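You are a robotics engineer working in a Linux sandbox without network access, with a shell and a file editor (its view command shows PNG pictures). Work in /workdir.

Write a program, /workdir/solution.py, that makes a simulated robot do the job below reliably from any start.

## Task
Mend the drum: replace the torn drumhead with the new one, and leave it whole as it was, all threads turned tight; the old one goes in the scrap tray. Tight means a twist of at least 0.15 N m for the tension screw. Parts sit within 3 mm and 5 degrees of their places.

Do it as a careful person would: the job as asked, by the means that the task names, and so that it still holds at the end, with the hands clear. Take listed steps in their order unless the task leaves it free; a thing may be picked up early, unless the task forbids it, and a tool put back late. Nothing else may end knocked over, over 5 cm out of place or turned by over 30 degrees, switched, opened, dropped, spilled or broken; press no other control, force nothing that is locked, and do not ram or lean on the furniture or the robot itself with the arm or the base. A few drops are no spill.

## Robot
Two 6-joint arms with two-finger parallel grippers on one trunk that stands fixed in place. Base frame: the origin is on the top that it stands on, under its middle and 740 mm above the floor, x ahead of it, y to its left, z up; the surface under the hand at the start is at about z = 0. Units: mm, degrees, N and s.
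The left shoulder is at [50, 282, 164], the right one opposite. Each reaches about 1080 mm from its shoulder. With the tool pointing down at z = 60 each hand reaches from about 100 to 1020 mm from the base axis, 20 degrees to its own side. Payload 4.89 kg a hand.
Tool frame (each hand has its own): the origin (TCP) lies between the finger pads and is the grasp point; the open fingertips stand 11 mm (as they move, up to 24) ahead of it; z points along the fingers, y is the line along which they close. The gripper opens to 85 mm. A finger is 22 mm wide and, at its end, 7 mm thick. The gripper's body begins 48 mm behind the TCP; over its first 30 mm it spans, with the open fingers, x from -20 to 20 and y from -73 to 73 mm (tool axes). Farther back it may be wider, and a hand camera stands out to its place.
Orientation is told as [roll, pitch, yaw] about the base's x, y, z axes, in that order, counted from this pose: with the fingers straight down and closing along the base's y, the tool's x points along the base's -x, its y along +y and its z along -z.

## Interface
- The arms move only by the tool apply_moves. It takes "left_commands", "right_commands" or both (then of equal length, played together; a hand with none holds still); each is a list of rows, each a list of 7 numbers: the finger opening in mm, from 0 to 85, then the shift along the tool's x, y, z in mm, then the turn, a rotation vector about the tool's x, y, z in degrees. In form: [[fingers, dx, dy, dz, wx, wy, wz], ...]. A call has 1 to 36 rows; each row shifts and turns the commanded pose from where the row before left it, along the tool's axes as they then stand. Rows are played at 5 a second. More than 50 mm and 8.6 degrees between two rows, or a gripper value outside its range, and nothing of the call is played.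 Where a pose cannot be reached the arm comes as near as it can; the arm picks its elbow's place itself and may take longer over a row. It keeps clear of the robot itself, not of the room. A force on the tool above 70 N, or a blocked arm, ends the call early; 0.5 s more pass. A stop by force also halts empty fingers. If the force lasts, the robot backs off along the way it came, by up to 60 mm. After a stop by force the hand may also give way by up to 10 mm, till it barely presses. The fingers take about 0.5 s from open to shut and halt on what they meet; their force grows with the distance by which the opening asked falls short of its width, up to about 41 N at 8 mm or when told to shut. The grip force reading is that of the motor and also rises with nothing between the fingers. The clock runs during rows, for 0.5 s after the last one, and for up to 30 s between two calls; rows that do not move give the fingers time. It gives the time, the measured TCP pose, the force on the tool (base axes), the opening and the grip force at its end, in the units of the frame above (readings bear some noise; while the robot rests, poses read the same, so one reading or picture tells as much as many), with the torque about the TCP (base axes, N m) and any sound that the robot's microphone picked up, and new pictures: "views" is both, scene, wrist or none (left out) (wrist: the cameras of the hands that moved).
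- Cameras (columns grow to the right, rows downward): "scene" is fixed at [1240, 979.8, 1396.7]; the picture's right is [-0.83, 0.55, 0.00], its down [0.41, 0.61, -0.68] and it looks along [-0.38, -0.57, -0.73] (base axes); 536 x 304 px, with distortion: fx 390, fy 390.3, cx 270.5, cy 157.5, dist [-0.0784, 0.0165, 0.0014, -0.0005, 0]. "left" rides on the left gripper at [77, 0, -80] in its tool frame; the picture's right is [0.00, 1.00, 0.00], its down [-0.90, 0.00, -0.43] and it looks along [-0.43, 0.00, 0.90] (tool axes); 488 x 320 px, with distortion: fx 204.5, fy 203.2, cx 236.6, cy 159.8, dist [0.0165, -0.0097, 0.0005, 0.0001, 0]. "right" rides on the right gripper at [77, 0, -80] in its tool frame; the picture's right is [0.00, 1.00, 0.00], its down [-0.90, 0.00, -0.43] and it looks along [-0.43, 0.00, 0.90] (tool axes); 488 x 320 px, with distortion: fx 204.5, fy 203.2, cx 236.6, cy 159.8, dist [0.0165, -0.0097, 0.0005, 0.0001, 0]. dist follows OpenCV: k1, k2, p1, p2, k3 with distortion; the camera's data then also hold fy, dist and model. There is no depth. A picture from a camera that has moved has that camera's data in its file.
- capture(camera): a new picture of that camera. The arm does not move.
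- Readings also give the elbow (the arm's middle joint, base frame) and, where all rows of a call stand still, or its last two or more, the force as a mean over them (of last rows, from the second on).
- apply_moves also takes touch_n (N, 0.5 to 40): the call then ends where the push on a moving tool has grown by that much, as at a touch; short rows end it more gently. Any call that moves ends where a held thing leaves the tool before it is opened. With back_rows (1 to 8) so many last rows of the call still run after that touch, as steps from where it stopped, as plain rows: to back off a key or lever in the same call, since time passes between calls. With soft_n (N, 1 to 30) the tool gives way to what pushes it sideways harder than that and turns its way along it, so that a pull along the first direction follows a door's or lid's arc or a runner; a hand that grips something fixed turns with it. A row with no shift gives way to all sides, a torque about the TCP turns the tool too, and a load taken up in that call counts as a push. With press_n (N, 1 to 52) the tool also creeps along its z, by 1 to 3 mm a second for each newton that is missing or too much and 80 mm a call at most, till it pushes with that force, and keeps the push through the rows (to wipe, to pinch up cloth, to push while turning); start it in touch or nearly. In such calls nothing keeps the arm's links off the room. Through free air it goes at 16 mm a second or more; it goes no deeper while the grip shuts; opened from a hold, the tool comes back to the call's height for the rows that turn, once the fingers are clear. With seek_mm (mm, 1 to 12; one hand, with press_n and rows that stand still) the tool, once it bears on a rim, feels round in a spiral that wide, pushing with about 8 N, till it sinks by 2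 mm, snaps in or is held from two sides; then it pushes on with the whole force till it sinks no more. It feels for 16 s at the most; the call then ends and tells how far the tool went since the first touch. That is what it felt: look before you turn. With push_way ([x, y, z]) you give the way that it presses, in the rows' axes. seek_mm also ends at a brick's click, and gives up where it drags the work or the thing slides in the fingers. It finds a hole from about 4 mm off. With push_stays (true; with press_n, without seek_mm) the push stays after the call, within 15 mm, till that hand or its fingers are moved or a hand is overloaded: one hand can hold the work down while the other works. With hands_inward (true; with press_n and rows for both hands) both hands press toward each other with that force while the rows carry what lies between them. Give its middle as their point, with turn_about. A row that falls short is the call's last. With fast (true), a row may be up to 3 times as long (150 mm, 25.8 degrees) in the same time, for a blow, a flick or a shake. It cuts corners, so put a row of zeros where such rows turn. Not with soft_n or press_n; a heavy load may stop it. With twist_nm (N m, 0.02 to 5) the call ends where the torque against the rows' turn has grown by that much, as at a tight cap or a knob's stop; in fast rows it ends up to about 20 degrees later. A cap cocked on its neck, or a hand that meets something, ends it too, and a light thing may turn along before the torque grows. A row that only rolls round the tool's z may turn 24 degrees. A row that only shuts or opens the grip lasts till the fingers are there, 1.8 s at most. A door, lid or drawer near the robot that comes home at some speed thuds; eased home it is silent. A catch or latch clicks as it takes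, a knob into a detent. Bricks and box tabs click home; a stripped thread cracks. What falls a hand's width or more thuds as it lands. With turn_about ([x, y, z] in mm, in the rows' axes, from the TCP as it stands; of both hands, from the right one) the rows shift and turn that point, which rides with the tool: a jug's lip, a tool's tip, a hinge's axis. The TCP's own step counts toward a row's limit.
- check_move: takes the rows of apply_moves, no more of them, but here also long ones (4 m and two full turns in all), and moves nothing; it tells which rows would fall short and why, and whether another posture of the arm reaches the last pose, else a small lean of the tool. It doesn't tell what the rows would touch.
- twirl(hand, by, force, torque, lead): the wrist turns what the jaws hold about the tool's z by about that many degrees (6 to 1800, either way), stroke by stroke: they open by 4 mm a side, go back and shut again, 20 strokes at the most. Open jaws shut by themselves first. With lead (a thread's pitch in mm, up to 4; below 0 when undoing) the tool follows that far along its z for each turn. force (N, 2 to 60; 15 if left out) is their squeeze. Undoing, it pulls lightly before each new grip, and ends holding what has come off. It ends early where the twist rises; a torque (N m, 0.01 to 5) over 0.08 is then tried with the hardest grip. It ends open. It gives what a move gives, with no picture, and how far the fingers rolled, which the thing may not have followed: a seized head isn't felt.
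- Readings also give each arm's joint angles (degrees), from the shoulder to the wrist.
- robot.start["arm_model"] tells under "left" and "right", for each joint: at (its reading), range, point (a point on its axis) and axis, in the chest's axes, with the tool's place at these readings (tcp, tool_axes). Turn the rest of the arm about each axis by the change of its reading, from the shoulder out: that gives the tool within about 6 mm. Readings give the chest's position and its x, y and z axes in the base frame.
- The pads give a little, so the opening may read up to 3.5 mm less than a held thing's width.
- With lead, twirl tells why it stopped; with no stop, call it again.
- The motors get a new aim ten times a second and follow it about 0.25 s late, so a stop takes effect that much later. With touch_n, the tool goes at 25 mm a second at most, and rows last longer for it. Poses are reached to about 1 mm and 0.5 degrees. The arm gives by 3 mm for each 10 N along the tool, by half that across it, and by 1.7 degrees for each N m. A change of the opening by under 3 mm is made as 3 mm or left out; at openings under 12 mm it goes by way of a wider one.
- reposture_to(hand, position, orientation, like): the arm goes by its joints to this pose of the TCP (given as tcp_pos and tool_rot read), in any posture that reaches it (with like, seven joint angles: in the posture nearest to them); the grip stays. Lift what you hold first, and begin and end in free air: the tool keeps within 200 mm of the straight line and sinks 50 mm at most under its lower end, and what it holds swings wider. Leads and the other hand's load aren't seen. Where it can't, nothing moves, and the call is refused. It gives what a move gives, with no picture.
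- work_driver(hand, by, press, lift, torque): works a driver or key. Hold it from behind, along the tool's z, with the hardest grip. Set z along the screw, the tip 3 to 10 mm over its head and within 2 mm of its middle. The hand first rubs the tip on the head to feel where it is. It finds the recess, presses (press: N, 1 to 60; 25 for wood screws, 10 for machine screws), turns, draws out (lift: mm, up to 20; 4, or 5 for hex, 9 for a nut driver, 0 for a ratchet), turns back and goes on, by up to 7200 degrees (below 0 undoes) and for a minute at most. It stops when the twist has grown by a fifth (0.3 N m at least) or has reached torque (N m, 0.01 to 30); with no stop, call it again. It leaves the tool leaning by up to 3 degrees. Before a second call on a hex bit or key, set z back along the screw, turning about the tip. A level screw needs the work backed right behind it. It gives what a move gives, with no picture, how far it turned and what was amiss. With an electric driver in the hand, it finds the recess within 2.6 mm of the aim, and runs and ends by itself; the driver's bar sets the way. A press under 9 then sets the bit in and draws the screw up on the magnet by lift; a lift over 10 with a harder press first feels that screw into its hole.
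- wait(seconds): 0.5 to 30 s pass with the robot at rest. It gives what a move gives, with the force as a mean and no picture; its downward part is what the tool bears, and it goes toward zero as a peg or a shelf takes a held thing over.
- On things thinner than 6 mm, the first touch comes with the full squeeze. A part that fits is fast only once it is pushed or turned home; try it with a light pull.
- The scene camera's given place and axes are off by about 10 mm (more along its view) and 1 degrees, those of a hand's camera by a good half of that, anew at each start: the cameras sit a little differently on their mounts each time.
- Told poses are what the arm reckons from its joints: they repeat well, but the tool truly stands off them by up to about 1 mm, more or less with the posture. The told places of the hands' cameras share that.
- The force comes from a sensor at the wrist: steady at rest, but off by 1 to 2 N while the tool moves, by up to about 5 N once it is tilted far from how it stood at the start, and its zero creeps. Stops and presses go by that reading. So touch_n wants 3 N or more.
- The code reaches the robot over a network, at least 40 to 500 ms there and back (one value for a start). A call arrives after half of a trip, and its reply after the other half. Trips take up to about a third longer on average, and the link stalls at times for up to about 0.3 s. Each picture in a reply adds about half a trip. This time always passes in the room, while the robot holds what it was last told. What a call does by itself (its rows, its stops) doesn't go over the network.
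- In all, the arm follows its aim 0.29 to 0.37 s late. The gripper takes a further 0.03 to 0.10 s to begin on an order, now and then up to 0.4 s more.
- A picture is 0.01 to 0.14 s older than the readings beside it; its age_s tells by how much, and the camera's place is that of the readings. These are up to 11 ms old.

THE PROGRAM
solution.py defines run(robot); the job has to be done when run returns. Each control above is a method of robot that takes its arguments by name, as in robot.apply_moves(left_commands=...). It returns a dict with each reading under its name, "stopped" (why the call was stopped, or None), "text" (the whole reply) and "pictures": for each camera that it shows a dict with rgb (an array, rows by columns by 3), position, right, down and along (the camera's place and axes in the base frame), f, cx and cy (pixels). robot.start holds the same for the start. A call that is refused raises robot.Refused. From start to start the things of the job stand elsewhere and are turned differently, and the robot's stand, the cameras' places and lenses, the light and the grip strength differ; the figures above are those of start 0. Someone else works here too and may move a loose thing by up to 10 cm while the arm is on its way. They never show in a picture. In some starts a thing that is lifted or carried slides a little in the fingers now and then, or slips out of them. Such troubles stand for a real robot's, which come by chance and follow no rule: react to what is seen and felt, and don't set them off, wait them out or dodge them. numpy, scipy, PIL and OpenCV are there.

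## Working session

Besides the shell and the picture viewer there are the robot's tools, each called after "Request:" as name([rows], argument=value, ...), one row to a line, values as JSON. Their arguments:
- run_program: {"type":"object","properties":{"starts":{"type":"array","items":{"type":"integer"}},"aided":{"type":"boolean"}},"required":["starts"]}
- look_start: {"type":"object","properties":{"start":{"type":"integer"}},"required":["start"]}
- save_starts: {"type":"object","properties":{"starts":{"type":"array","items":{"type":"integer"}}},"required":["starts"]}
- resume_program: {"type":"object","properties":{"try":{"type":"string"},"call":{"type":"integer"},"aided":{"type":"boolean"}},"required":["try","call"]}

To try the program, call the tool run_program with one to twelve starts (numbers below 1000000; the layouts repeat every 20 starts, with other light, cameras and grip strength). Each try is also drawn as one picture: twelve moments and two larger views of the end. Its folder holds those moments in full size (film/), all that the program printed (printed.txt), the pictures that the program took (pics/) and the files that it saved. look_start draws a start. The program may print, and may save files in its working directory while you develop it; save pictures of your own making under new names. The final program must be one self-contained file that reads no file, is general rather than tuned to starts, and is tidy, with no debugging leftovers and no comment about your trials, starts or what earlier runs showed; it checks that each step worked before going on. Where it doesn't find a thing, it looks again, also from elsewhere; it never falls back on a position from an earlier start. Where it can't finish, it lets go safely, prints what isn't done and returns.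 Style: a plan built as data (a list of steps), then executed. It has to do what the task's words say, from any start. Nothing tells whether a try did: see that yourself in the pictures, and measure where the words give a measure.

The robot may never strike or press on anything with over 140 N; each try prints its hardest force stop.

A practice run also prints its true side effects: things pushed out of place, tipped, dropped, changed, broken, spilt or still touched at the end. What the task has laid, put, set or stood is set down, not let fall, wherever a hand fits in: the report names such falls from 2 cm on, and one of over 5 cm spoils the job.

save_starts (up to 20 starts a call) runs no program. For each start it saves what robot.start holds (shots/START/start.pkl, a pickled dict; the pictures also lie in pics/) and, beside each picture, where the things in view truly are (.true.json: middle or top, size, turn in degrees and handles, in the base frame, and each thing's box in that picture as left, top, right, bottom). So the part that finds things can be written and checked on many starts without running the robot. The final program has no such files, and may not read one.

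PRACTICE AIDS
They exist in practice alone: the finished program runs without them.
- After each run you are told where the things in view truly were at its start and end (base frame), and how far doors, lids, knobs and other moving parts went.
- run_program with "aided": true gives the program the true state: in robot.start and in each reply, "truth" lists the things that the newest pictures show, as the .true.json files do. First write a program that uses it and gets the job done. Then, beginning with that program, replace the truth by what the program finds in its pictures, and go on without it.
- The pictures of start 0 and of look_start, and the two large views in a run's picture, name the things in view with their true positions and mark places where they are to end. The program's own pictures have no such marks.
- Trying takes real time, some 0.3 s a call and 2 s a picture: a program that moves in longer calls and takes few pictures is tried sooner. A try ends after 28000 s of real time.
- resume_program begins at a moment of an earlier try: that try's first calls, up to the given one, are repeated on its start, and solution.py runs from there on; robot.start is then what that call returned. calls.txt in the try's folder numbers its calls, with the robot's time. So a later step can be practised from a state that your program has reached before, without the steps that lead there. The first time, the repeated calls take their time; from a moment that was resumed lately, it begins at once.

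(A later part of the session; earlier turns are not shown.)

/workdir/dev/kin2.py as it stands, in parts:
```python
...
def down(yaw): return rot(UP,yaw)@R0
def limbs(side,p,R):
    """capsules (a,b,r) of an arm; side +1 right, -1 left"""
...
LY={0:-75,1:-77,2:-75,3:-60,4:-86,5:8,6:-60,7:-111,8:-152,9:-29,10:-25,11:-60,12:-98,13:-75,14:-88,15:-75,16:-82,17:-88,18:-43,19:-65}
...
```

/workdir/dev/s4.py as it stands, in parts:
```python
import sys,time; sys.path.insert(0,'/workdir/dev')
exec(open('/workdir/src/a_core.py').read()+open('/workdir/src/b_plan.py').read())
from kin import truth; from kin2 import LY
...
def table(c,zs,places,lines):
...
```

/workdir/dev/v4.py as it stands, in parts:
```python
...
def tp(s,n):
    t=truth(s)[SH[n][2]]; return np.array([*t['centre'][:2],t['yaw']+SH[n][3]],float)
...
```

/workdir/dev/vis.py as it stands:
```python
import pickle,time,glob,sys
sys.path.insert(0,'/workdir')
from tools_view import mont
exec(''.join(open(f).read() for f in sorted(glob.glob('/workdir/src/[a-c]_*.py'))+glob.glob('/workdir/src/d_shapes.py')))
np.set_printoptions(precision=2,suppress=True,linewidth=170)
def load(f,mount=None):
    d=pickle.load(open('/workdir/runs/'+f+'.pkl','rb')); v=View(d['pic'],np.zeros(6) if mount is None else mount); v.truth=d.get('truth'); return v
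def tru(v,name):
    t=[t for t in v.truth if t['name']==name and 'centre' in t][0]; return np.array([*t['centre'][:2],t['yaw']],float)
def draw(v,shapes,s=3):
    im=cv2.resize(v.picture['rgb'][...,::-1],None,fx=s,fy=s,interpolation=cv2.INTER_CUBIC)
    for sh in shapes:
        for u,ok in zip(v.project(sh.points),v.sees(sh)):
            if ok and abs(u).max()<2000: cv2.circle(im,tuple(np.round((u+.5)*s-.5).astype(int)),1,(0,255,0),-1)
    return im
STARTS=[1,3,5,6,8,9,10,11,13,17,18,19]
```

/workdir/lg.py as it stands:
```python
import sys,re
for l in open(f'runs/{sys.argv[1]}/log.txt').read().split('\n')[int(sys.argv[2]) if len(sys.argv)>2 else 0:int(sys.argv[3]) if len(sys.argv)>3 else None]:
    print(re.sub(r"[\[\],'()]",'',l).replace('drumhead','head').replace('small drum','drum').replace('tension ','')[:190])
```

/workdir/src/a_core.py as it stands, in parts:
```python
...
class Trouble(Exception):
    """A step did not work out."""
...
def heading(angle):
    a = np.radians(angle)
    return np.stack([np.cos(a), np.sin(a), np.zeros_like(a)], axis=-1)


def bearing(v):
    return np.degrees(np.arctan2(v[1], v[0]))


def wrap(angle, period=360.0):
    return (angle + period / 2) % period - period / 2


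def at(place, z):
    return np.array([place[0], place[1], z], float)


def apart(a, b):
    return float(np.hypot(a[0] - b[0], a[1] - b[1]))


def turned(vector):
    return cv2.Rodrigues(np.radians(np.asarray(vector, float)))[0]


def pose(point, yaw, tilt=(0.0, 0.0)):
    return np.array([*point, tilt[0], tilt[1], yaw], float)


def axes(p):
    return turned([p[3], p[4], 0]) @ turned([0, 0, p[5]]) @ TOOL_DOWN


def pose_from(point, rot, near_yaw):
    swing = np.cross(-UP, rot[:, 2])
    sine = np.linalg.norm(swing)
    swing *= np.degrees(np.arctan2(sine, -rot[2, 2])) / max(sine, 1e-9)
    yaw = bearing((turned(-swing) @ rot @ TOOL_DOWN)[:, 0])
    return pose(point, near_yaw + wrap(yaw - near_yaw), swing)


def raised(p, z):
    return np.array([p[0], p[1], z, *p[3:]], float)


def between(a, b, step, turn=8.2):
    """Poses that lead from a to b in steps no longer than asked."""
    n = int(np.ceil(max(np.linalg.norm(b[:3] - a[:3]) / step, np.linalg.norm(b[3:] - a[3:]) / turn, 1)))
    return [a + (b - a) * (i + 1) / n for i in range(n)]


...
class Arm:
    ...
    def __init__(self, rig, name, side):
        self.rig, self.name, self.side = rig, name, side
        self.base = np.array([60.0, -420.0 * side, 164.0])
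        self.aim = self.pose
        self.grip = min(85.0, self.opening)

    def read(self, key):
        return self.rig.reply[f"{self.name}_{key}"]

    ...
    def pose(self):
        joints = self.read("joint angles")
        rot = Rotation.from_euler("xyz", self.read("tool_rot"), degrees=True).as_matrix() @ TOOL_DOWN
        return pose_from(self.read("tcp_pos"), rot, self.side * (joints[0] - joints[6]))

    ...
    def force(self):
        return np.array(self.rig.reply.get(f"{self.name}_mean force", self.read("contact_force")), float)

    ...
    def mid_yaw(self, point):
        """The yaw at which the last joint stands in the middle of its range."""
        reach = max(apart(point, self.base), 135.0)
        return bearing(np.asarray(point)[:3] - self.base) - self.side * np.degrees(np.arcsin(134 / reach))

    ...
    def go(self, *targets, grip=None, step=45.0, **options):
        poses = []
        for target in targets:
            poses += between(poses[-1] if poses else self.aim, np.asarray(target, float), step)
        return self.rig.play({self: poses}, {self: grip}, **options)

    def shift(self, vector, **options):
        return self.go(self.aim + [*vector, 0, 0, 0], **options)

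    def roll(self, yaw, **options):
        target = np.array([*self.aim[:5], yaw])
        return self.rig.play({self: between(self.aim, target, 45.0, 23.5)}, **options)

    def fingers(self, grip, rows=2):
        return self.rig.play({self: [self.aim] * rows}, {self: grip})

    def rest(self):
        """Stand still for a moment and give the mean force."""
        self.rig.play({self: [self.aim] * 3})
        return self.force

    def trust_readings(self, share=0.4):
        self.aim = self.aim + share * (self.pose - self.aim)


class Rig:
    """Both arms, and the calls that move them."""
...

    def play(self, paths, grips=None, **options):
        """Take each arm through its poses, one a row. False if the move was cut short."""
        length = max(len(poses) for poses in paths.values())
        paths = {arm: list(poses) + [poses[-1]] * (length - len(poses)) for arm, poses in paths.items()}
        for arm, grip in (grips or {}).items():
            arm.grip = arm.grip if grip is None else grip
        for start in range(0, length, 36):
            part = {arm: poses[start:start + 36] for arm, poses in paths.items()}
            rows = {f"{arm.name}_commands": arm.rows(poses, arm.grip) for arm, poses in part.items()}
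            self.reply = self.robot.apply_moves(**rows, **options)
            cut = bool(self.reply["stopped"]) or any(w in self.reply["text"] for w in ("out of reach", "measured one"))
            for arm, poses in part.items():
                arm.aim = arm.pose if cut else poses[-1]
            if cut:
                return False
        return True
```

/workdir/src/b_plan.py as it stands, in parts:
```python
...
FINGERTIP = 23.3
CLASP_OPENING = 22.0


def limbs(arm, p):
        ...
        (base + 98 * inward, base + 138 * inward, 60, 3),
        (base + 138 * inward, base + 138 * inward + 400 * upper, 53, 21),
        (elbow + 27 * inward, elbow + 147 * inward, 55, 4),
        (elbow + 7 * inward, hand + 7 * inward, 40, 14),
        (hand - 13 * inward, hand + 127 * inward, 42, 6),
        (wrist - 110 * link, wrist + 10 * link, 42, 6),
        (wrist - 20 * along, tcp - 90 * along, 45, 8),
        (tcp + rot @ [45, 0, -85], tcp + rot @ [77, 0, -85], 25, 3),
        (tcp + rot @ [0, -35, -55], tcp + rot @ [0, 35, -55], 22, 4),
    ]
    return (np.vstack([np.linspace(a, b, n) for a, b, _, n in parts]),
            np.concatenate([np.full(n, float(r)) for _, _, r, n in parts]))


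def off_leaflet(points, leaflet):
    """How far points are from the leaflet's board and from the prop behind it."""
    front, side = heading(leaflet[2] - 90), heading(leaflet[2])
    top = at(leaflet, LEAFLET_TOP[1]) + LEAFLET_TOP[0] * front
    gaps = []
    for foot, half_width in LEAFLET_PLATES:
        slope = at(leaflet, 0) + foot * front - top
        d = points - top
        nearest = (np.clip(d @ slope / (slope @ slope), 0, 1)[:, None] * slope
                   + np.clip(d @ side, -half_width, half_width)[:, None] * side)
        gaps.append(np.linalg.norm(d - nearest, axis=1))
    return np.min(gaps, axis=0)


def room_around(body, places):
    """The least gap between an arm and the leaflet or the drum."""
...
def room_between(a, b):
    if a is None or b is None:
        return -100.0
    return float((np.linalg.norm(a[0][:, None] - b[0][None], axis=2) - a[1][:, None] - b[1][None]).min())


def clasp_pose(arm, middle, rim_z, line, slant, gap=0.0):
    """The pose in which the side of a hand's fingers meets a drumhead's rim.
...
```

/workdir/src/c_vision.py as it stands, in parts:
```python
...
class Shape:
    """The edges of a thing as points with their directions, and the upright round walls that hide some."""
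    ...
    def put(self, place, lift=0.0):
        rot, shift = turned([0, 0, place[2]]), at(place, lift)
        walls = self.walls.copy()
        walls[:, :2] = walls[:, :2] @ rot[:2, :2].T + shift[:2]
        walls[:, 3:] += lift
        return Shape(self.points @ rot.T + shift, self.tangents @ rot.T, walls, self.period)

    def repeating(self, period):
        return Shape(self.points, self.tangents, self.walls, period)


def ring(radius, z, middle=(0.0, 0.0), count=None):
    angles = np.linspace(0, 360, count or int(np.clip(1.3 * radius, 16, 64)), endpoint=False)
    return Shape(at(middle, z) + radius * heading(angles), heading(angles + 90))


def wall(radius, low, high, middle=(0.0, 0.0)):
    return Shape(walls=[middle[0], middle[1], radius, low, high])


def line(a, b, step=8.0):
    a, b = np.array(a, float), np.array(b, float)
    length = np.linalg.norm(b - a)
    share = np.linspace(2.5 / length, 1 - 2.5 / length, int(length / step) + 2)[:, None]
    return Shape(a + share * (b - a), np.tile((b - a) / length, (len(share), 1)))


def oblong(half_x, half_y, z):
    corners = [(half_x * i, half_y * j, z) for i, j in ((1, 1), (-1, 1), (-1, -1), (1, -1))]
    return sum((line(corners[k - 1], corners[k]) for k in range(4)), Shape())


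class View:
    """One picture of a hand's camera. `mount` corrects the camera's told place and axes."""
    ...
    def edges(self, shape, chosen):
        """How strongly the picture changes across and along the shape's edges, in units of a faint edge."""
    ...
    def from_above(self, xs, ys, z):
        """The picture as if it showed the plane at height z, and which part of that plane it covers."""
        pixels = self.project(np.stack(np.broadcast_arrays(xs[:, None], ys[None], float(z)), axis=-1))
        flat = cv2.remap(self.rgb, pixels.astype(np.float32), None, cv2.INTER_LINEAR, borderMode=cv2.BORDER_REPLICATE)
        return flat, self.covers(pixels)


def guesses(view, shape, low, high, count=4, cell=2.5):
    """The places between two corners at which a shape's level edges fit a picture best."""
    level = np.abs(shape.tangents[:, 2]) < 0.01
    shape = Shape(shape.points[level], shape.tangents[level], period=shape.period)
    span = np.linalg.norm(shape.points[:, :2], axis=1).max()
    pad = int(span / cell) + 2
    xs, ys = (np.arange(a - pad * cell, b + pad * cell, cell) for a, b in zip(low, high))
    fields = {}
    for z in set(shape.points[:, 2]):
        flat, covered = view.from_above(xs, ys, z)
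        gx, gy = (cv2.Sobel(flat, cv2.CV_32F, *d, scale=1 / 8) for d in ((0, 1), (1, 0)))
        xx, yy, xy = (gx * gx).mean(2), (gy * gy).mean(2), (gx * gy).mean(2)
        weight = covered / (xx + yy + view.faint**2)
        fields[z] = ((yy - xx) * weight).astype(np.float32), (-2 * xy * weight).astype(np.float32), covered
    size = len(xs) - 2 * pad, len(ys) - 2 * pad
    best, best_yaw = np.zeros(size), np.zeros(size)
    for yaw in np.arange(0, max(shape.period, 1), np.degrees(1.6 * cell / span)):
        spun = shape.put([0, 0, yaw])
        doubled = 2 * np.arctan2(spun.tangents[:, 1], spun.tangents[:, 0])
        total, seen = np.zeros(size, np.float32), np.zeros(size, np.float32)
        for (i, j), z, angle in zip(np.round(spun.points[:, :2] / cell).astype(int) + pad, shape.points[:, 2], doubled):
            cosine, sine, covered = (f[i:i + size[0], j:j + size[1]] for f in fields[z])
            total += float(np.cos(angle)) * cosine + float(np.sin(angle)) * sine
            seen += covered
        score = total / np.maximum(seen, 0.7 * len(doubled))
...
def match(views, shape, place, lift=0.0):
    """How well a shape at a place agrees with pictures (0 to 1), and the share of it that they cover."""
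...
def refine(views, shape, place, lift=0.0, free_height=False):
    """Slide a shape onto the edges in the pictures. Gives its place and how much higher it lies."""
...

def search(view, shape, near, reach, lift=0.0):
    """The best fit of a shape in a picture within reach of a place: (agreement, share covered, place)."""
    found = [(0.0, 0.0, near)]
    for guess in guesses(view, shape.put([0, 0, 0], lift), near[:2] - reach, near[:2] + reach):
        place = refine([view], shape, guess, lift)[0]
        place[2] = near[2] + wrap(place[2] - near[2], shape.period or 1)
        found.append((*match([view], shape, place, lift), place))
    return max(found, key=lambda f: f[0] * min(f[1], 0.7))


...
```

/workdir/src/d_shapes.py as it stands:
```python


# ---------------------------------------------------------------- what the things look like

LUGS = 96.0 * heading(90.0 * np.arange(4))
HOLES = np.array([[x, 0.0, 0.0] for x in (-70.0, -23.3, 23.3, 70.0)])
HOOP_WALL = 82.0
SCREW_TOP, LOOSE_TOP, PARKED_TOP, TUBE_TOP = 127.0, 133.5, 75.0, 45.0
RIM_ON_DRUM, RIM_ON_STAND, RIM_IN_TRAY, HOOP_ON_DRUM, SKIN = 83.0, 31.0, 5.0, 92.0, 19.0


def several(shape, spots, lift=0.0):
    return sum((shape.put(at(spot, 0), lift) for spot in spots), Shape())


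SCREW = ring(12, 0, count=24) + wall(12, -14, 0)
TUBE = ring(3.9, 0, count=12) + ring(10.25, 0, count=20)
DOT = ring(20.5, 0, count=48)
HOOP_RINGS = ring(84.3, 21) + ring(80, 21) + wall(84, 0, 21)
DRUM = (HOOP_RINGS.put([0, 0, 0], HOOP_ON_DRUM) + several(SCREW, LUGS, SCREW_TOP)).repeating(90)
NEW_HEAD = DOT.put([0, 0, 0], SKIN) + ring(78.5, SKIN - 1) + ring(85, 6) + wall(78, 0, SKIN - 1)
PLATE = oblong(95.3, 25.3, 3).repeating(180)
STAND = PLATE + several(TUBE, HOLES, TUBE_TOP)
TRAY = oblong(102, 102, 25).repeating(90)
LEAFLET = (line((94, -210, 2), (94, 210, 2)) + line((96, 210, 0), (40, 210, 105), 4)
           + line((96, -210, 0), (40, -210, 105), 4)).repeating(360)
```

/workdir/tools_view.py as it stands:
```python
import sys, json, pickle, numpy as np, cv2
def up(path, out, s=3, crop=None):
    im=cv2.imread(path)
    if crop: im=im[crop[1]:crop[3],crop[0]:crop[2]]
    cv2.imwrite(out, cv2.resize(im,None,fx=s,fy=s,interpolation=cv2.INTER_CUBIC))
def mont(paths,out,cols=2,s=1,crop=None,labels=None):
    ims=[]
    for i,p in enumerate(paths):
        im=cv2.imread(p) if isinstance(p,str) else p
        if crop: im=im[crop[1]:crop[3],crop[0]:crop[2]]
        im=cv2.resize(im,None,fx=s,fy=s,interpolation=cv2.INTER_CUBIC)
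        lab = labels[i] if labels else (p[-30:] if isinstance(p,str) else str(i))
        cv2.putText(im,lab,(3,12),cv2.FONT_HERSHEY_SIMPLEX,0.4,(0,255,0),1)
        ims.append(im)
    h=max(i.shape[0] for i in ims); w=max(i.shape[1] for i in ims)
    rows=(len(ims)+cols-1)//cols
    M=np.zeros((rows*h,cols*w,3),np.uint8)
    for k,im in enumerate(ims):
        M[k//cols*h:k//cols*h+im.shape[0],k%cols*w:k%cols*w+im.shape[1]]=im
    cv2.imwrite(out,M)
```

View /workdir/v/b.png

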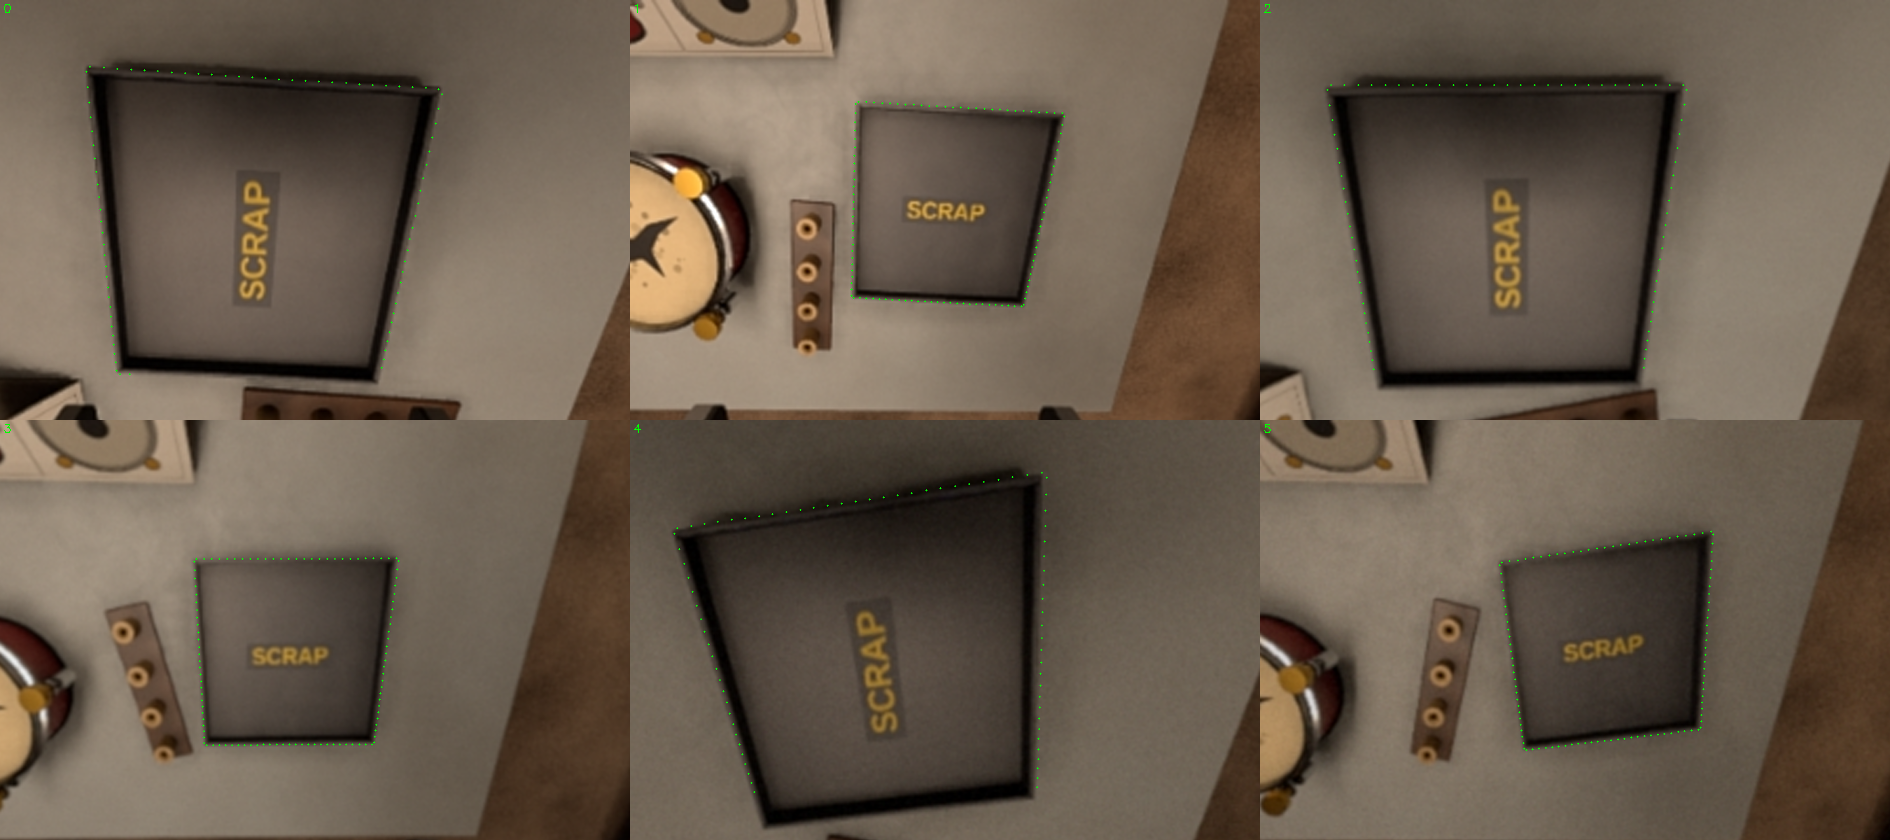

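```bash
cd /workdir/dev && cat > s5.py <<'EOF'
from vis import *
from v4 import tp
from kin2 import LY
class Rb: start=pickle.load(open('/workdir/shots/0/start.pkl','rb'))
g=Rig(Rb)
t0=time.time()
for i in range(20):
    P=dict(leaflet=np.array([200,LY[i],90.]),drum=tp(i,'drum')); st=tp(i,'stand')
    def rm(a,pt,z): 
        p=pose(at(pt,z),a.mid_yaw(at(pt,0))); b=limbs(a,p)
        return -100 if b is None else (off_leaflet(b[0],P['leaflet'])-b[1]).min()
    def sc(d): return np.array([[rm(a,at(P['drum'],0)+d+turned([0,0,P['drum'][2]])@l,141) for l in LUGS] for a in g.arms])
    H=[rm(g.right,at(st,0)+turned([0,0,st[2]])@h,84) for h in HOLES]
    S=sc(np.zeros(3)); out=''
    if S.max(0).min()<15:
        for r in(10,20,30,40):
            b=max((sc(r*heading(a)).max(0).min(),a) for a in range(0,360,30)); out+=f' {r}:{b[0]:.0f}@{b[1]}'
    print(i,S.round().astype(int).tolist(),'right holes',np.round(H).astype(int),out)
print(time.time()-t0)
EOF
python s5.py; grep -h "twist\|T \[" ../runs/00[5-9]*/printed.txt | head -20 | cut -c1-200
```

```text
0 [[132, 104, 44, 86], [73, 61, 21, 26]] right holes [94 84 69 54] 
1 [[85, -100, -100, 31], [52, 18, -7, 13]] right holes [71 57 41 23]  10:-4@150 20:-1@150 30:2@150 40:5@150
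2 [[120, 83, 10, 69], [67, 48, 13, 20]] right holes [96 83 69 53]  10:19@120 20:27@120 30:34@120 40:41@150
3 [[120, 121, 96, 114], [106, 91, 61, 62]] right holes [75 60 43 25] 
4 [[123, 105, 28, 71], [57, 56, 15, 10]] right holes [48 31 13 -6] 
5 [[91, 86, 30, 44], [93, 99, 54, 39]] right holes [85 67 48 28] 
6 [[132, 134, 75, 79], [81, 86, 54, 42]] right holes [85 70 54 36] 
7 [[132, 87, -100, 81], [55, 36, 3, 8]] right holes [84 81 70 56]  10:6@150 20:29@120 30:37@120 40:45@120
8 [[167, 70, 87, 158], [43, 22, 9, 45]] right holes [67 54 38 21] 
9 [[99, 107, 51, 58], [64, 84, 37, 14]] right holes [88 72 55 35] 
10 [[103, 75, 22, 58], [81, 69, 25, 28]] right holes [57 39 20 -1] 
11 [[141, 101, 59, 100], [90, 68, 31, 47]] right holes [90 75 59 42] 
12 [[115, 138, 99, 141], [85, 54, 50, 66]] right holes [84 87 72 56] 
13 [[122, 75, 14, 75], [68, 47, 11, 23]] right holes [80 65 48 31]  10:22@120 20:29@120 30:36@120 40:43@150
14 [[139, 151, 80, 85], [68, 73, 45, 30]] right holes [84 87 72 55] 
15 [[153, 134, 68, 101], [93, 63, 45, 50]] right holes [82 67 51 34] 
16 [[149, 131, 82, 119], [94, 64, 40, 52]] right holes [83 68 52 35] 
17 [[158, 141, 91, 109], [86, 73, 51, 44]] right holes [82 68 53 36] 
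18 [[64, -100, -100, 24], [55, 21, -2, 22]] right holes [84 69 53 37]  10:0@180 20:3@180 30:6@180 40:8@180
19 [[112, 67, 9, 67], [65, 47, 7, 18]] right holes [79 64 47 30]  10:16@120 20:23@150 30:29@150 40:36@150
0.8231105804443359
#1  t=1.3 l [449.7, 330.0, 300.3] [-0.2, -0.3, -0.1] err [-0.3, 0.0, 0.3] F [0.2, -0.1, -0.1] T [0.01, 0.04, -0.01] o 85.2 0.0 left joints allow a turn about the tool's z of: [160.0, -180.0] right joi
#1  t=1.3 r [499.8, -349.6, 299.6] [0.1, -0.1, -0.1] err [-0.2, 0.4, -0.4] F [0.5, -0.4, 0.4] T [0.08, 0.09, 0.02] o 85.2 0.1 left joints allow a turn about the tool's z of: [160.0, -180.0] right join
#2  t=3.0 r [509.2, -145.0, 209.9] [-0.2, -0.1, -0.1] err [0.2, 0.0, -0.1] F [-0.1, -0.4, 0.1] T [0.09, -0.01, 0.01] o 40.0 0.1 right joints allow a turn about the tool's z of: [150.0, -190.0]
#3  t=4.3 r [509.2, -145.0, 209.8] [0.0, -0.2, -58.2] err [0.2, 0.0, -0.2] F [-0.3, -0.3, 0.2] T [0.05, -0.05, 0.0] o 40.0 0.0 right joints allow a turn about the tool's z of: [100.0, -250.0]
#4  t=5.9 r [509.2, -145.2, 140.5] [0.0, -0.1, -58.1] err [0.2, -0.2, 0.0] F [-0.3, -0.3, 0.5] T [0.05, -0.03, 0.01] o 40.0 0.0 right joints allow a turn about the tool's z of: [100.0, -250.0]
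#5  t=7.2 r [509.1, -145.1, 140.8] [0.0, -0.1, -58.1] err [0.1, -0.1, 0.3] F [-0.2, 0.1, 1.3] T [0.05, -0.04, -0.01] o 24.8 40.6 right joints allow a turn about the tool's z of: [100.0, -250.0]
#6  t=8.3 r [509.1, -145.1, 140.8] [0.0, -0.1, -58.1] err [0.1, -0.1, 0.3] F [-0.1, -0.1, 0.7] T [0.01, 0.01, 0.0] o 36.4 0.0 right joints allow a turn about the tool's z of: [100.0, -250.0]
#7  t=9.8 r [509.1, -145.1, 140.7] [0.0, -0.1, -148.3] err [0.1, -0.1, 0.2] F [0.1, -0.1, 0.6] T [0.04, 0.01, 0.01] o 36.4 0.2 right joints allow a turn about the tool's z of: [10.0, -340.0]
#8  t=15.0 r [509.1, -145.2, 141.8] [0.0, -0.1, -177.9] err [0.1, -0.2, 0.4] F [-0.3, -0.8, 2.4] T [0.0, 0.03, -0.03] o 24.8 40.5 right joints allow a turn about the tool's z of: [340.0, -10.0]
#9  t=19.3 r [508.8, -145.2, 141.3] [0.0, 0.0, -148.3] err [-0.2, -0.2, -0.1] F [0.3, 0.2, -0.1] T [-0.02, 0.04, 0.01] o 36.4 0.0 right joints allow a turn about the tool's z of: [10.0, -340.0]
#10  t=24.5 r [509.1, -145.0, 142.2] [0.1, 0.0, -178.4] err [0.1, 0.0, -0.1] F [0.4, -0.6, 0.4] T [0.06, 0.06, 0.01] o 24.8 40.5 right joints allow a turn about the tool's z of: [340.0, -10.0]
#11  t=28.8 r [509.3, -144.8, 141.8] [0.3, 0.0, -148.3] err [0.3, 0.2, -0.5] F [0.2, 0.1, 0.1] T [-0.01, 0.03, 0.0] o 36.4 0.1 right joints allow a turn about the tool's z of: [10.0, -340.0]
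#12  t=34.0 r [509.3, -145.1, 142.9] [0.2, 0.0, -178.1] err [0.3, -0.1, -0.3] F [0.2, 0.4, 0.2] T [0.0, 0.02, -0.01] o 24.8 41.0 right joints allow a turn about the tool's z of: [340.0, -10.0]
#13  t=38.3 r [509.1, -145.2, 142.5] [0.0, -0.1, -148.3] err [0.1, -0.2, -0.7] F [0.2, -0.2, -0.1] T [0.03, 0.03, 0.0] o 36.4 0.1 right joints allow a turn about the tool's z of: [10.0, -340.0]
#14  t=43.4 r [509.0, -145.3, 143.7] [0.0, -0.1, -178.3] err [0.0, -0.3, -0.4] F [0.2, -0.4, -0.1] T [0.04, 0.06, 0.01] o 24.8 41.4 right joints allow a turn about the tool's z of: [340.0, -10.0]
#15  t=47.8 r [509.4, -144.8, 144.1] [0.1, -0.1, -148.3] err [0.4, 0.2, -0.0] F [0.1, 0.0, -0.1] T [0.02, 0.02, 0.0] o 36.4 0.0 right joints allow a turn about the tool's z of: [10.0, -340.0]
#16  t=52.9 r [509.4, -145.1, 144.9] [0.0, 0.1, -178.2] err [0.4, -0.1, -0.1] F [0.7, 0.0, 0.1] T [0.02, 0.07, 0.02] o 24.8 41.1 right joints allow a turn about the tool's z of: [340.0, -10.0]
#17  t=57.2 r [509.1, -144.6, 144.8] [-0.1, -0.1, -148.4] err [0.1, 0.4, -0.2] F [0.2, 0.0, 0.0] T [0.01, 0.03, 0.0] o 36.4 0.1 right joints allow a turn about the tool's z of: [10.0, -340.0]
#18  t=62.4 r [509.3, -145.1, 145.9] [-0.1, 0.0, -178.2] err [0.3, -0.1, -0.0] F [0.1, -0.1, 0.2] T [0.02, 0.0, 0.0] o 24.8 40.3 right joints allow a turn about the tool's z of: [340.0, -10.0]
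#19  t=63.9 r [509.3, -145.1, 145.9] [-0.1, 0.0, -178.2] err [0.3, -0.1, -2.0] F [0.8, 0.2, -5.6] T [0.03, -0.01, 0.0] o 24.8 40.6 right joints allow a turn about the tool's z of: [340.0, -10.0]
```

```bash
cd /workdir && python lg.py 015_start0 | grep -v "^#[0-9]* a " | sed -n '26,46p' | cut -c1-230; grep -n -i "twist" runs/015_start0/log.txt | tail -2 | cut -c1-420; python lg.py 013_start0 | grep -n "h3\|#2[0-9] \|#3[0-9] " | head -24 | cut -c1-170
```

```text
#30 t=648.7 l 642.9 -6.0 139.3 0.0 0.1 174.3 F 2.3 -0.1 2.6 T 0.07 -0.21 0.03 o 24.8 41.1 {twist_nm: 0.08}
#31 t=650.0 l 642.9 -5.9 139.3 0.0 0.2 174.3 F 2.31 0.01 2.46 T 0.05 -0.17 0.03 o 24.8 40.6 
#33 t=652.0 l 643.0 -5.9 139.3 0.0 0.1 174.1 F -1.32 -0.62 1.07 T 0.06 -0.18 0.0 o 36.4 0.0 
#34 t=652.9 l 641.3 -6.0 139.3 0.0 0.2 174.1 F -1.4 -1.1 0.5 T 0.16 -0.22 0.0 o 36.4 0.2 
#35 t=656.4 l 641.1 -6.0 139.4 0.0 0.1 134.4 F -0.4 -0.4 1.0 T 0.06 -0.06 0.0 o 36.4 0.1 
#36 t=657.8 l 642.1 -5.8 140.2 -0.1 -0.2 134.4 F 0.49 1.03 1.52 T 0.16 -0.15 -0.01 o 24.8 41.0 
#37 t=663.3 l 641.8 -5.6 138.9 0.0 0.1 174.4 F -1.0 0.0 3.4 T 0.09 -0.12 0.03 o 24.8 41.2 {twist_nm: 0.08}
#38 t=664.6 l 641.8 -5.6 138.9 0.0 0.1 174.3 F -0.84 -0.22 3.38 T 0.15 -0.1 0.02 o 24.8 39.9 
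#40 t=666.1 l 641.9 -5.8 138.0 0.0 0.1 174.3 F -0.81 -0.75 1.57 T 0.17 -0.11 0.0 o 36.4 0.0 
#41 t=667.1 l 641.8 -5.9 139.0 0.0 0.1 174.3 F -0.6 -0.9 1.0 T 0.12 -0.1 0.01 o 36.4 0.1 
#42 t=670.6 l 641.6 -5.9 139.0 0.2 -0.1 134.5 F -0.4 -0.7 0.5 T 0.1 -0.08 0.0 o 36.4 0.1 
#43 t=672.0 l 642.0 -5.5 139.2 0.1 -0.1 134.4 F 0.8 0.61 1.25 T 0.15 -0.09 0.02 o 24.4 41.1 
#44 t=675.5 l 641.6 -5.3 138.2 0.0 0.1 174.1 F -0.9 0.6 4.0 T 0.07 -0.08 0.03 o 24.4 41.1 {twist_nm: 0.08}
#45 t=676.8 l 641.6 -5.3 138.2 0.0 0.1 174.0 F -1.1 0.64 3.8 T 0.07 -0.07 0.03 o 24.4 40.8 
#47 t=678.3 l 641.5 -5.5 137.9 0.0 0.0 174.5 F -0.79 -0.58 1.55 T 0.12 -0.14 0.0 o 36.0 0.0 
#48 t=679.3 l 641.5 -5.8 138.9 0.0 0.0 174.5 F -0.7 -1.0 0.7 T 0.14 -0.11 0.0 o 36.0 0.0 
#49 t=682.8 l 641.6 -6.2 138.5 0.0 -0.3 134.6 F -0.5 -0.9 1.0 T 0.14 -0.08 0.0 o 36.0 0.2 
#50 t=684.1 l 642.0 -5.7 138.7 -0.1 -0.2 134.6 F 0.77 0.64 1.26 T 0.15 -0.14 0.01 o 24.8 41.0 
#51 t=686.3 l 641.8 -5.9 138.2 0.1 -0.1 -3.6 F -0.4 0.3 1.0 T 0.08 -0.09 -0.24 o 24.4 40.4 {twist_nm: 0.08} stopped in row 8 left hand: the torque grew by the amount asked
#52 t=687.6 l 641.8 -5.8 138.2 0.1 -0.1 -2.9 F -0.9 -0.53 0.84 T 0.03 -0.09 -0.14 o 24.4 41.3 
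#54 t=689.1 l 641.8 -5.8 138.2 0.1 0.0 -2.8 F -0.68 -0.57 0.86 T 0.06 -0.11 0.0 o 36.0 0.0 
44:#44 t=675.5 l [641.6, -5.3, 138.2] [0.0, 0.1, 174.1] F [-0.9, 0.6, 4.0] T [0.07, -0.08, 0.03] o 24.4 41.1 {'twist_nm': 0.08}
51:#51 t=686.3 l [641.8, -5.9, 138.2] [0.1, -0.1, -3.6] F [-0.4, 0.3, 1.0] T [0.08, -0.09, -0.24] o 24.4 40.4 {'twist_nm': 0.08} stopped in row 8 (left hand): the torque grew by the amount asked
23:#20 t=544.5 l 574.0 6.3 145.1 0.0 -0.1 1.3 F -1.1 -0.7 -0.9 T 0.23 -0.16 0.0 o 4.8 38.0 
24:#21 t=545.8 l 574.0 6.3 145.1 0.0 -0.1 1.3 F -1.07 -0.57 -0.98 T 0.19 -0.13 -0.01 o 4.8 38.2 
25:#22 h2 new head 575.0 -76.0 92.0 -37.0 0 drum hoop 576.0 -75.0 119.0 91.0 1
26:#23 t=546.9 l 574.0 6.2 141.6 0.0 -0.1 1.3 F -0.8 -0.5 -0.3 T 0.2 -0.13 0.01 o 4.8 38.3 
27:#24 t=548.2 l 573.9 6.2 141.6 0.0 -0.1 1.3 F -1.1 -0.73 -0.61 T 0.27 -0.2 0.01 o 4.8 38.6 
28:#25 h3 drum 575.0 -76.0 50.0 91.0 0 drum hoop 576.0 -75.0 116.0 91.0 1
29:#26 t=549.3 l 573.9 6.4 139.0 0.0 -0.1 1.3 F -1.0 -0.5 -1.0 T 0.22 -0.14 0.01 o 4.8 38.0 
30:#27 t=550.6 l 573.9 6.4 139.1 0.0 -0.1 1.3 F -0.94 -0.29 -0.85 T 0.22 -0.14 0.01 o 4.8 38.2 
31:#28 h3 drum 575.0 -76.0 50.0 91.0 0 drum hoop 576.0 -75.0 113.0 91.0 1
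32:#29 t=551.7 l 573.8 6.5 135.8 0.0 -0.1 1.3 F -0.8 -0.4 -0.4 T 0.21 -0.11 0.01 o 4.8 38.3 
33:#30 t=553.0 l 573.8 6.5 135.8 0.0 -0.1 1.3 F -0.56 -0.24 -0.72 T 0.17 -0.13 0.01 o 4.8 39.1 
34:#31 h3 drum 575.0 -76.0 50.0 91.0 0 drum hoop 576.0 -75.0 110.0 91.0 1
35:#32 t=554.1 l 573.9 6.5 132.9 0.0 -0.1 1.3 F -0.7 -0.7 0.1 T 0.23 -0.1 0.0 o 4.8 38.6 
36:#33 t=555.5 l 573.9 6.5 133.1 0.0 -0.1 1.3 F -0.65 -0.44 0.06 T 0.16 -0.05 0.0 o 4.8 38.4 
37:#34 h3 drum 575.0 -76.0 50.0 91.0 0 drum hoop 576.0 -75.0 107.0 91.0 1
38:#35 t=556.6 l 574.7 6.0 129.9 0.0 -0.1 1.3 F -1.0 -0.4 0.1 T 0.18 -0.13 -0.01 o 4.8 38.9 
39:#36 t=557.9 l 574.7 6.0 130.0 0.0 -0.1 1.3 F -1.1 -0.46 0.12 T 0.17 -0.17 -0.01 o 4.8 38.3 
40:#37 h3 drum 575.0 -76.0 50.0 91.0 0 drum hoop 577.0 -75.0 104.0 91.0 1
41:#38 t=559.0 l 574.8 6.0 127.5 -0.3 -0.1 1.3 F -0.6 -1.6 0.7 T 0.16 -0.11 0.0 o 4.8 38.5 
42:#39 t=560.3 l 574.8 6.0 127.5 -0.2 -0.1 1.3 F -0.48 -1.37 0.5 T 0.16 -0.08 0.01 o 4.8 38.4 
43:#40 h3 drum 575.0 -76.0 50.0 91.0 0 drum hoop 577.0 -75.0 103.0 91.0 0
46:#43 h3 drum 575.0 -76.0 50.0 91.0 0 drum hoop 577.0 -76.0 102.0 91.0 0
49:#46 h3 drum 575.0 -76.0 50.0 91.0 0 drum hoop 577.0 -75.0 102.0 91.0 0
```

```bash
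cd /workdir && python - <<'EOF'
import re
s=open('src/a_core.py').read()
s=s.replace('''def pose(point, yaw''','''def spot(place, local):
    """Where a point of a thing lies on the table."""
    return at(place, 0) + turned([0, 0, place[2]]) @ local


def pose(point, yaw''')
s=s.replace('''        self.grip = min(85.0, self.opening)
''','''        self.grip = min(85.0, self.opening)
        self.load = np.zeros((0, 3))
''')
s=s.replace('''    def trust_readings(self, share=0.4):
        self.aim = self.aim + share * (self.pose - self.aim)
''','''    def trust_readings(self, share=0.5):
        self.aim = self.aim + share * (self.pose - self.aim)

    def settle(self, target):
        """Take out what is left between the measured pose and a target."""
        for _ in range(3):
            miss = target - self.pose
            if np.abs(miss[:3]).max() < 0.6 and np.abs(miss[3:]).max() < 0.35:
                break
            self.go(self.aim + 0.8 * miss)
        self.aim = np.array(target, float)
''')
s=s.replace('''    def play(self, paths''','''    def together(self, targets, step=45.0, **options):
        count = max(len(between(arm.aim, p, step)) for arm, p in targets.items())
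        return self.play({arm: np.linspace(arm.aim, p, count + 1)[1:] for arm, p in targets.items()}, **options)

    def play(self, paths''')
open('src/a_core.py','w').write(s)

s=open('src/b_plan.py').read()
s=s.replace('''        (tcp + rot @ [0, -35, -55], tcp + rot @ [0, 35, -55], 22, 4),
    ]''','''        (tcp + rot @ [0, -35, -55], tcp + rot @ [0, 35, -55], 22, 4),
    ] + [(tcp + rot @ point, tcp, 20, 1) for point in arm.load]''')
s=s.replace('''front, side = heading(leaflet[2] - 90), heading(leaflet[2])''','''front, side = heading(leaflet[2]), heading(leaflet[2] + 90)''')
s+='''

def plan_clasp(arms, places, source, target, slants, squarely=None):
    """Choose how two hands carry a drumhead between two points (x, y, height of its rim).

    Gives the line through the hands at the source and at the target, and each hand's slant. With
    `squarely`, the line at the target lies at that angle or at a right angle to it.
    """
    lines = np.arange(30.0, 211.0, 10.0) + (squarely or 0) % 10
    shares = np.linspace(0, 1, 4)
    stations = [(source, 8.0), *((at(source + s * (target - source), CARRY_HEIGHT), 0.0) for s in shares), (target, 5.0)]
    room = np.full((len(stations), len(lines), len(slants[0]), len(slants[1])), -100.0)
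    for (i, (point, gap)), (j, angle) in itertools.product(enumerate(stations), enumerate(lines)):
        bodies = [[limbs(arm, clasp_pose(arm, point, point[2], angle, slant, gap)) for slant in choice]
                  for arm, choice in zip(arms, slants)]
        left, right = ([room_around(body, places) for body in row] for row in bodies)
        for a, b in np.argwhere(np.minimum.outer(left, right) > 0):
            room[i, j, a, b] = min(left[a], right[b], room_between(bodies[0][a], bodies[1][b]) - 5, 20.0)
    effort = np.add.outer(*(np.abs(np.array(choice)[:, :2]) @ [0.12, 0.1] for choice in slants))
    options = []
    for first, last in itertools.product(range(len(lines)), repeat=2):
        if squarely is None or abs(wrap(lines[last] - squarely, 90)) < 1:
            along = np.round(first + np.r_[0, shares, 1] * (last - first)).astype(int)
            least = room[range(len(stations)), along].min(axis=0)
            a, b = np.unravel_index(np.argmax(least - effort), least.shape)
            merit = least[a, b] - effort[a, b] - 0.1 * abs(last - first)
            options.append((merit, least[a, b], lines[first], lines[last], slants[0][a], slants[1][b]))
    _, least, first, last, *chosen = max(options)
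    if least < 2:
        raise Trouble("the hands have no room to carry the drumhead")
    return first, last, dict(zip(arms, chosen))
'''
s=s.replace("CLASP_OPENING = 22.0\n","CLASP_OPENING = 22.0\nCARRY_HEIGHT = 135.0\n")
open('src/b_plan.py','w').write(s)

s=open('src/c_vision.py').read()
s=s.replace('''def guesses(view, shape, low, high, count=4, cell=2.5):
    """The places between two corners at which a shape's level edges fit a picture best."""
    level = np.abs(shape.tangents[:, 2]) < 0.01
    shape = Shape(shape.points[level], shape.tangents[level], period=shape.period)
''','''def guesses(view, shape, near, reach, count=4):
    """The places within reach of a given one at which a shape's edges fit a picture best."""
    cell = 2.5 if reach < 200 else 3.5
''')
s=s.replace("np.arange(a - pad * cell, b + pad * cell, cell) for a, b in zip(low, high))","np.arange(a - reach - pad * cell, a + reach + pad * cell, cell) for a in near[:2])")
s=s.replace("for yaw in np.arange(0, max(shape.period, 1), np.degrees(1.6 * cell / span)):","for yaw in near[2] - shape.period / 2 + np.arange(0, max(shape.period, 1), np.degrees(1.6 * cell / span)):")
s=s.replace("guesses(view, shape.put([0, 0, 0], lift), near[:2] - reach, near[:2] + reach)","guesses(view, shape.put([0, 0, 0], lift), near, reach)")
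s=s.replace("        place[2] = near[2] + wrap(place[2] - near[2], shape.period or 1)\n","")
s=s.replace('''    return max(found, key=lambda f: f[0] * min(f[1], 0.7))
''','''    return max(found, key=merit)
''').replace('''def search(view''','''def merit(fit):
    return fit[0] * min(fit[1] / 0.6, 1.0)


def search(view''')
open('src/c_vision.py','w').write(s)
EOF
cat > src/d_shapes.py <<'EOF'


# ---------------------------------------------------------------- what the things look like

LUGS = 96.0 * heading(90.0 * np.arange(4))
HOLES = np.array([[x, 0.0, 0.0] for x in (-70.0, -23.3, 23.3, 70.0)])
HOOP_WALL = 82.0
SCREW_TOP, LOOSE_TOP, PARKED_TOP, TUBE_TOP = 127.0, 133.5, 75.0, 45.0
RIM_ON_DRUM, RIM_ON_STAND, RIM_IN_TRAY, HOOP_ON_DRUM, SKIN = 83.0, 31.0, 5.0, 92.0, 19.0


def several(shape, spots, lift=0.0):
    return sum((shape.put(at(point, 0), lift) for point in spots), Shape())


SCREW = ring(12, 0, count=24) + wall(12, -14, 0)
TUBE = ring(3.9, 0, count=12) + ring(10.25, 0, count=20)
EAR = ring(8.7, 5, count=20) + ring(4.6, 5, count=12)
LUG_TOPS = several(ring(6, 0, count=20), LUGS, 72)
DOT = ring(20.5, SKIN, count=48)
HEAD = ring(78.5, SKIN - 1) + ring(85, 6) + wall(78, 0, SKIN - 1) + wall(84.5, 0, 6)
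SHELL = ring(76, 100) + ring(70, 100) + wall(75, 0, 100)
HOOP_RINGS = ring(84.3, 21) + ring(80, 21) + wall(84, 0, 21)
HOOP = (HOOP_RINGS + several(EAR, LUGS)).repeating(90)
PLATE = oblong(95.3, 25.3, 3).repeating(180)
TRAY = oblong(102.3, 102.3, 27).repeating(90)
LEAFLET_FOOT = line((94, -210, 2), (94, 210, 2))
LEAFLET = LEAFLET_FOOT + line((96, 210, 0), (40, 210, 105), 3) + line((96, -210, 0), (40, -210, 105), 3)
MARKS = {
    "drum": [(SCREW, SCREW_TOP, lug) for lug in LUGS],
    "stand": [(TUBE, TUBE_TOP, hole) for hole in HOLES],
    "new head": [(DOT.put([0, 0, 0], -SKIN), RIM_ON_STAND + SKIN, np.zeros(3))],
}


def find_leaflet(views):
    """The place of the leaflet that stands between the arms: first its foot, then its side edges."""
    def best(shape, places):
        return np.array(max(places, key=lambda place: np.prod(match(views, shape, place))), float)

    y = np.mean([view.picture["position"][1] for view in views]) / 2
    foot = best(LEAFLET_FOOT, itertools.product(np.arange(130, 280, 3), [y], np.arange(-9, 10, 1.5)))
    return best(LEAFLET, [foot + s * heading(foot[2] + 90) for s in np.arange(-400, 400, 2)])


def gaps_on_table(point, places):
    """How far a point of the table is from each thing's footprint, the arms' feet and the table's edges."""
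    def box(place, half_x, half_y):
        local = np.abs(turned([0, 0, -place[2]]) @ at(point[:2] - place[:2], 0))[:2] - [half_x, half_y]
        return np.linalg.norm(np.maximum(local, 0)) + min(local.max(), 0)

    return {
        "drum": apart(point, places["drum"]) - 104,
        "new head": apart(point, places["new head"]) - 127,
        "stand": box(places["stand"], 95, 25),
        "tray": box(places["tray"], 103, 103),
        "leaflet": box(places["leaflet"], 96, 210),
        "arms": apart([point[0], abs(point[1])], [60, 420]) - 100,
        "edges": min(720 - point[0], 590 - abs(point[1] - places["leaflet"][1])),
    }
EOF
cat > src/e_bench.py <<'EOF'


# ---------------------------------------------------------------- getting about and looking

TRAVEL_HEIGHT = 230.0
CAMERA_OUT, CAMERA_UP = 77.0, 80.0
GUARD = 5.0
AGREES = 0.5


class Bench(Rig):
    """The robot together with what it has seen of the table."""

    def __init__(self, robot):
        super().__init__(robot)
        self.places = {}
        self.mounts = {arm: np.zeros(6) for arm in self.arms}

    def room(self, arm, p):
        return room_around(limbs(arm, p), self.places)

    def travel(self, arm, target, grip=None):
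        """Take a hand up and across until it stands over a target, clear of all that is on the table."""
        start, end = (raised(p, max(p[2], TRAVEL_HEIGHT)) for p in (arm.aim, target))
        other = limbs(self.other(arm), self.other(arm).aim)

        def room(*corners):
            poses = [p for a, b in zip(corners, corners[1:]) for p in between(a, b, 45.0, 20.0)]
            bodies = [limbs(arm, p) for p in poses]
            return min(min(room_around(body, self.places), room_between(body, other)) for body in bodies)

        middle = (start + end) / 2
        back = np.r_[heading(bearing(arm.base - middle[:3])), 0, 0, 0]
        ways = [[start, end]] + [[start, raised(middle + pull * back, middle[2] + rise), end]
                                 for rise, pull in ((80, 0), (60, 80), (150, 80), (150, 180))]
        enough = min(15.0, room(start, start), room(end, end)) - 2
        way = max(ways, key=lambda corners: min(room(*corners), enough))
        if room(*way) < 0:
            raise Trouble(f"the {arm.name} arm has no clear way")
        if grip is not None and arm.aim[2] < TRAVEL_HEIGHT - 1:
            arm.go(start)
        if not arm.go(*way, grip=grip):
            raise Trouble(f"the {arm.name} arm was stopped on its way")
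        arm.trust_readings()

    def stow(self, arm):
        home = pose([340, 20 - 308 * arm.side, 400], 0)
        if np.abs(arm.aim - home).max() > 20:
            self.travel(arm, home)

    def approach(self, arm, target, grip=None):
        """Travel to a target and come down to it, stopping at any touch."""
        self.travel(arm, target, grip)
        if not arm.go(target, touch_n=GUARD):
            raise Trouble(f"the {arm.name} hand met something on its way down")
        arm.settle(target)

    def view(self, arm):
        return View(self.robot.capture(camera=arm.name)["pictures"][arm.name], self.mounts[arm])

    def look(self, arm, point, height, yaw=None):
        """A picture from about that height with a point in the middle of what the fingers leave free."""
        yaw = arm.aim[5] if yaw is None else yaw
        ahead = CAMERA_OUT - (height + CAMERA_UP - point[2]) * np.tan(np.radians(10))
        back = heading(bearing(arm.base - point))
        for pull, turn in itertools.product((0, 30, 70, 130), (0, 45, -45, 90, -90, 135, -135, 180)):
            viewpoint = arm.fit(pose(at(point, height) + ahead * heading(yaw + turn) + pull * back, yaw + turn))
            if self.room(arm, viewpoint) > 12:
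                self.travel(arm, viewpoint)
                return self.view(arm)
        raise Trouble(f"the {arm.name} hand cannot get a view")

    def find(self, arm, name, shape, yaw=None):
        """Measure where a thing is, looking from higher up and from other sides if need be. Gives the picture."""
        top = shape.points[:, 2].max()
        span = np.linalg.norm(shape.points[:, :2], axis=1).max()
        yaw = arm.aim[5] if yaw is None else yaw
        misses = 0
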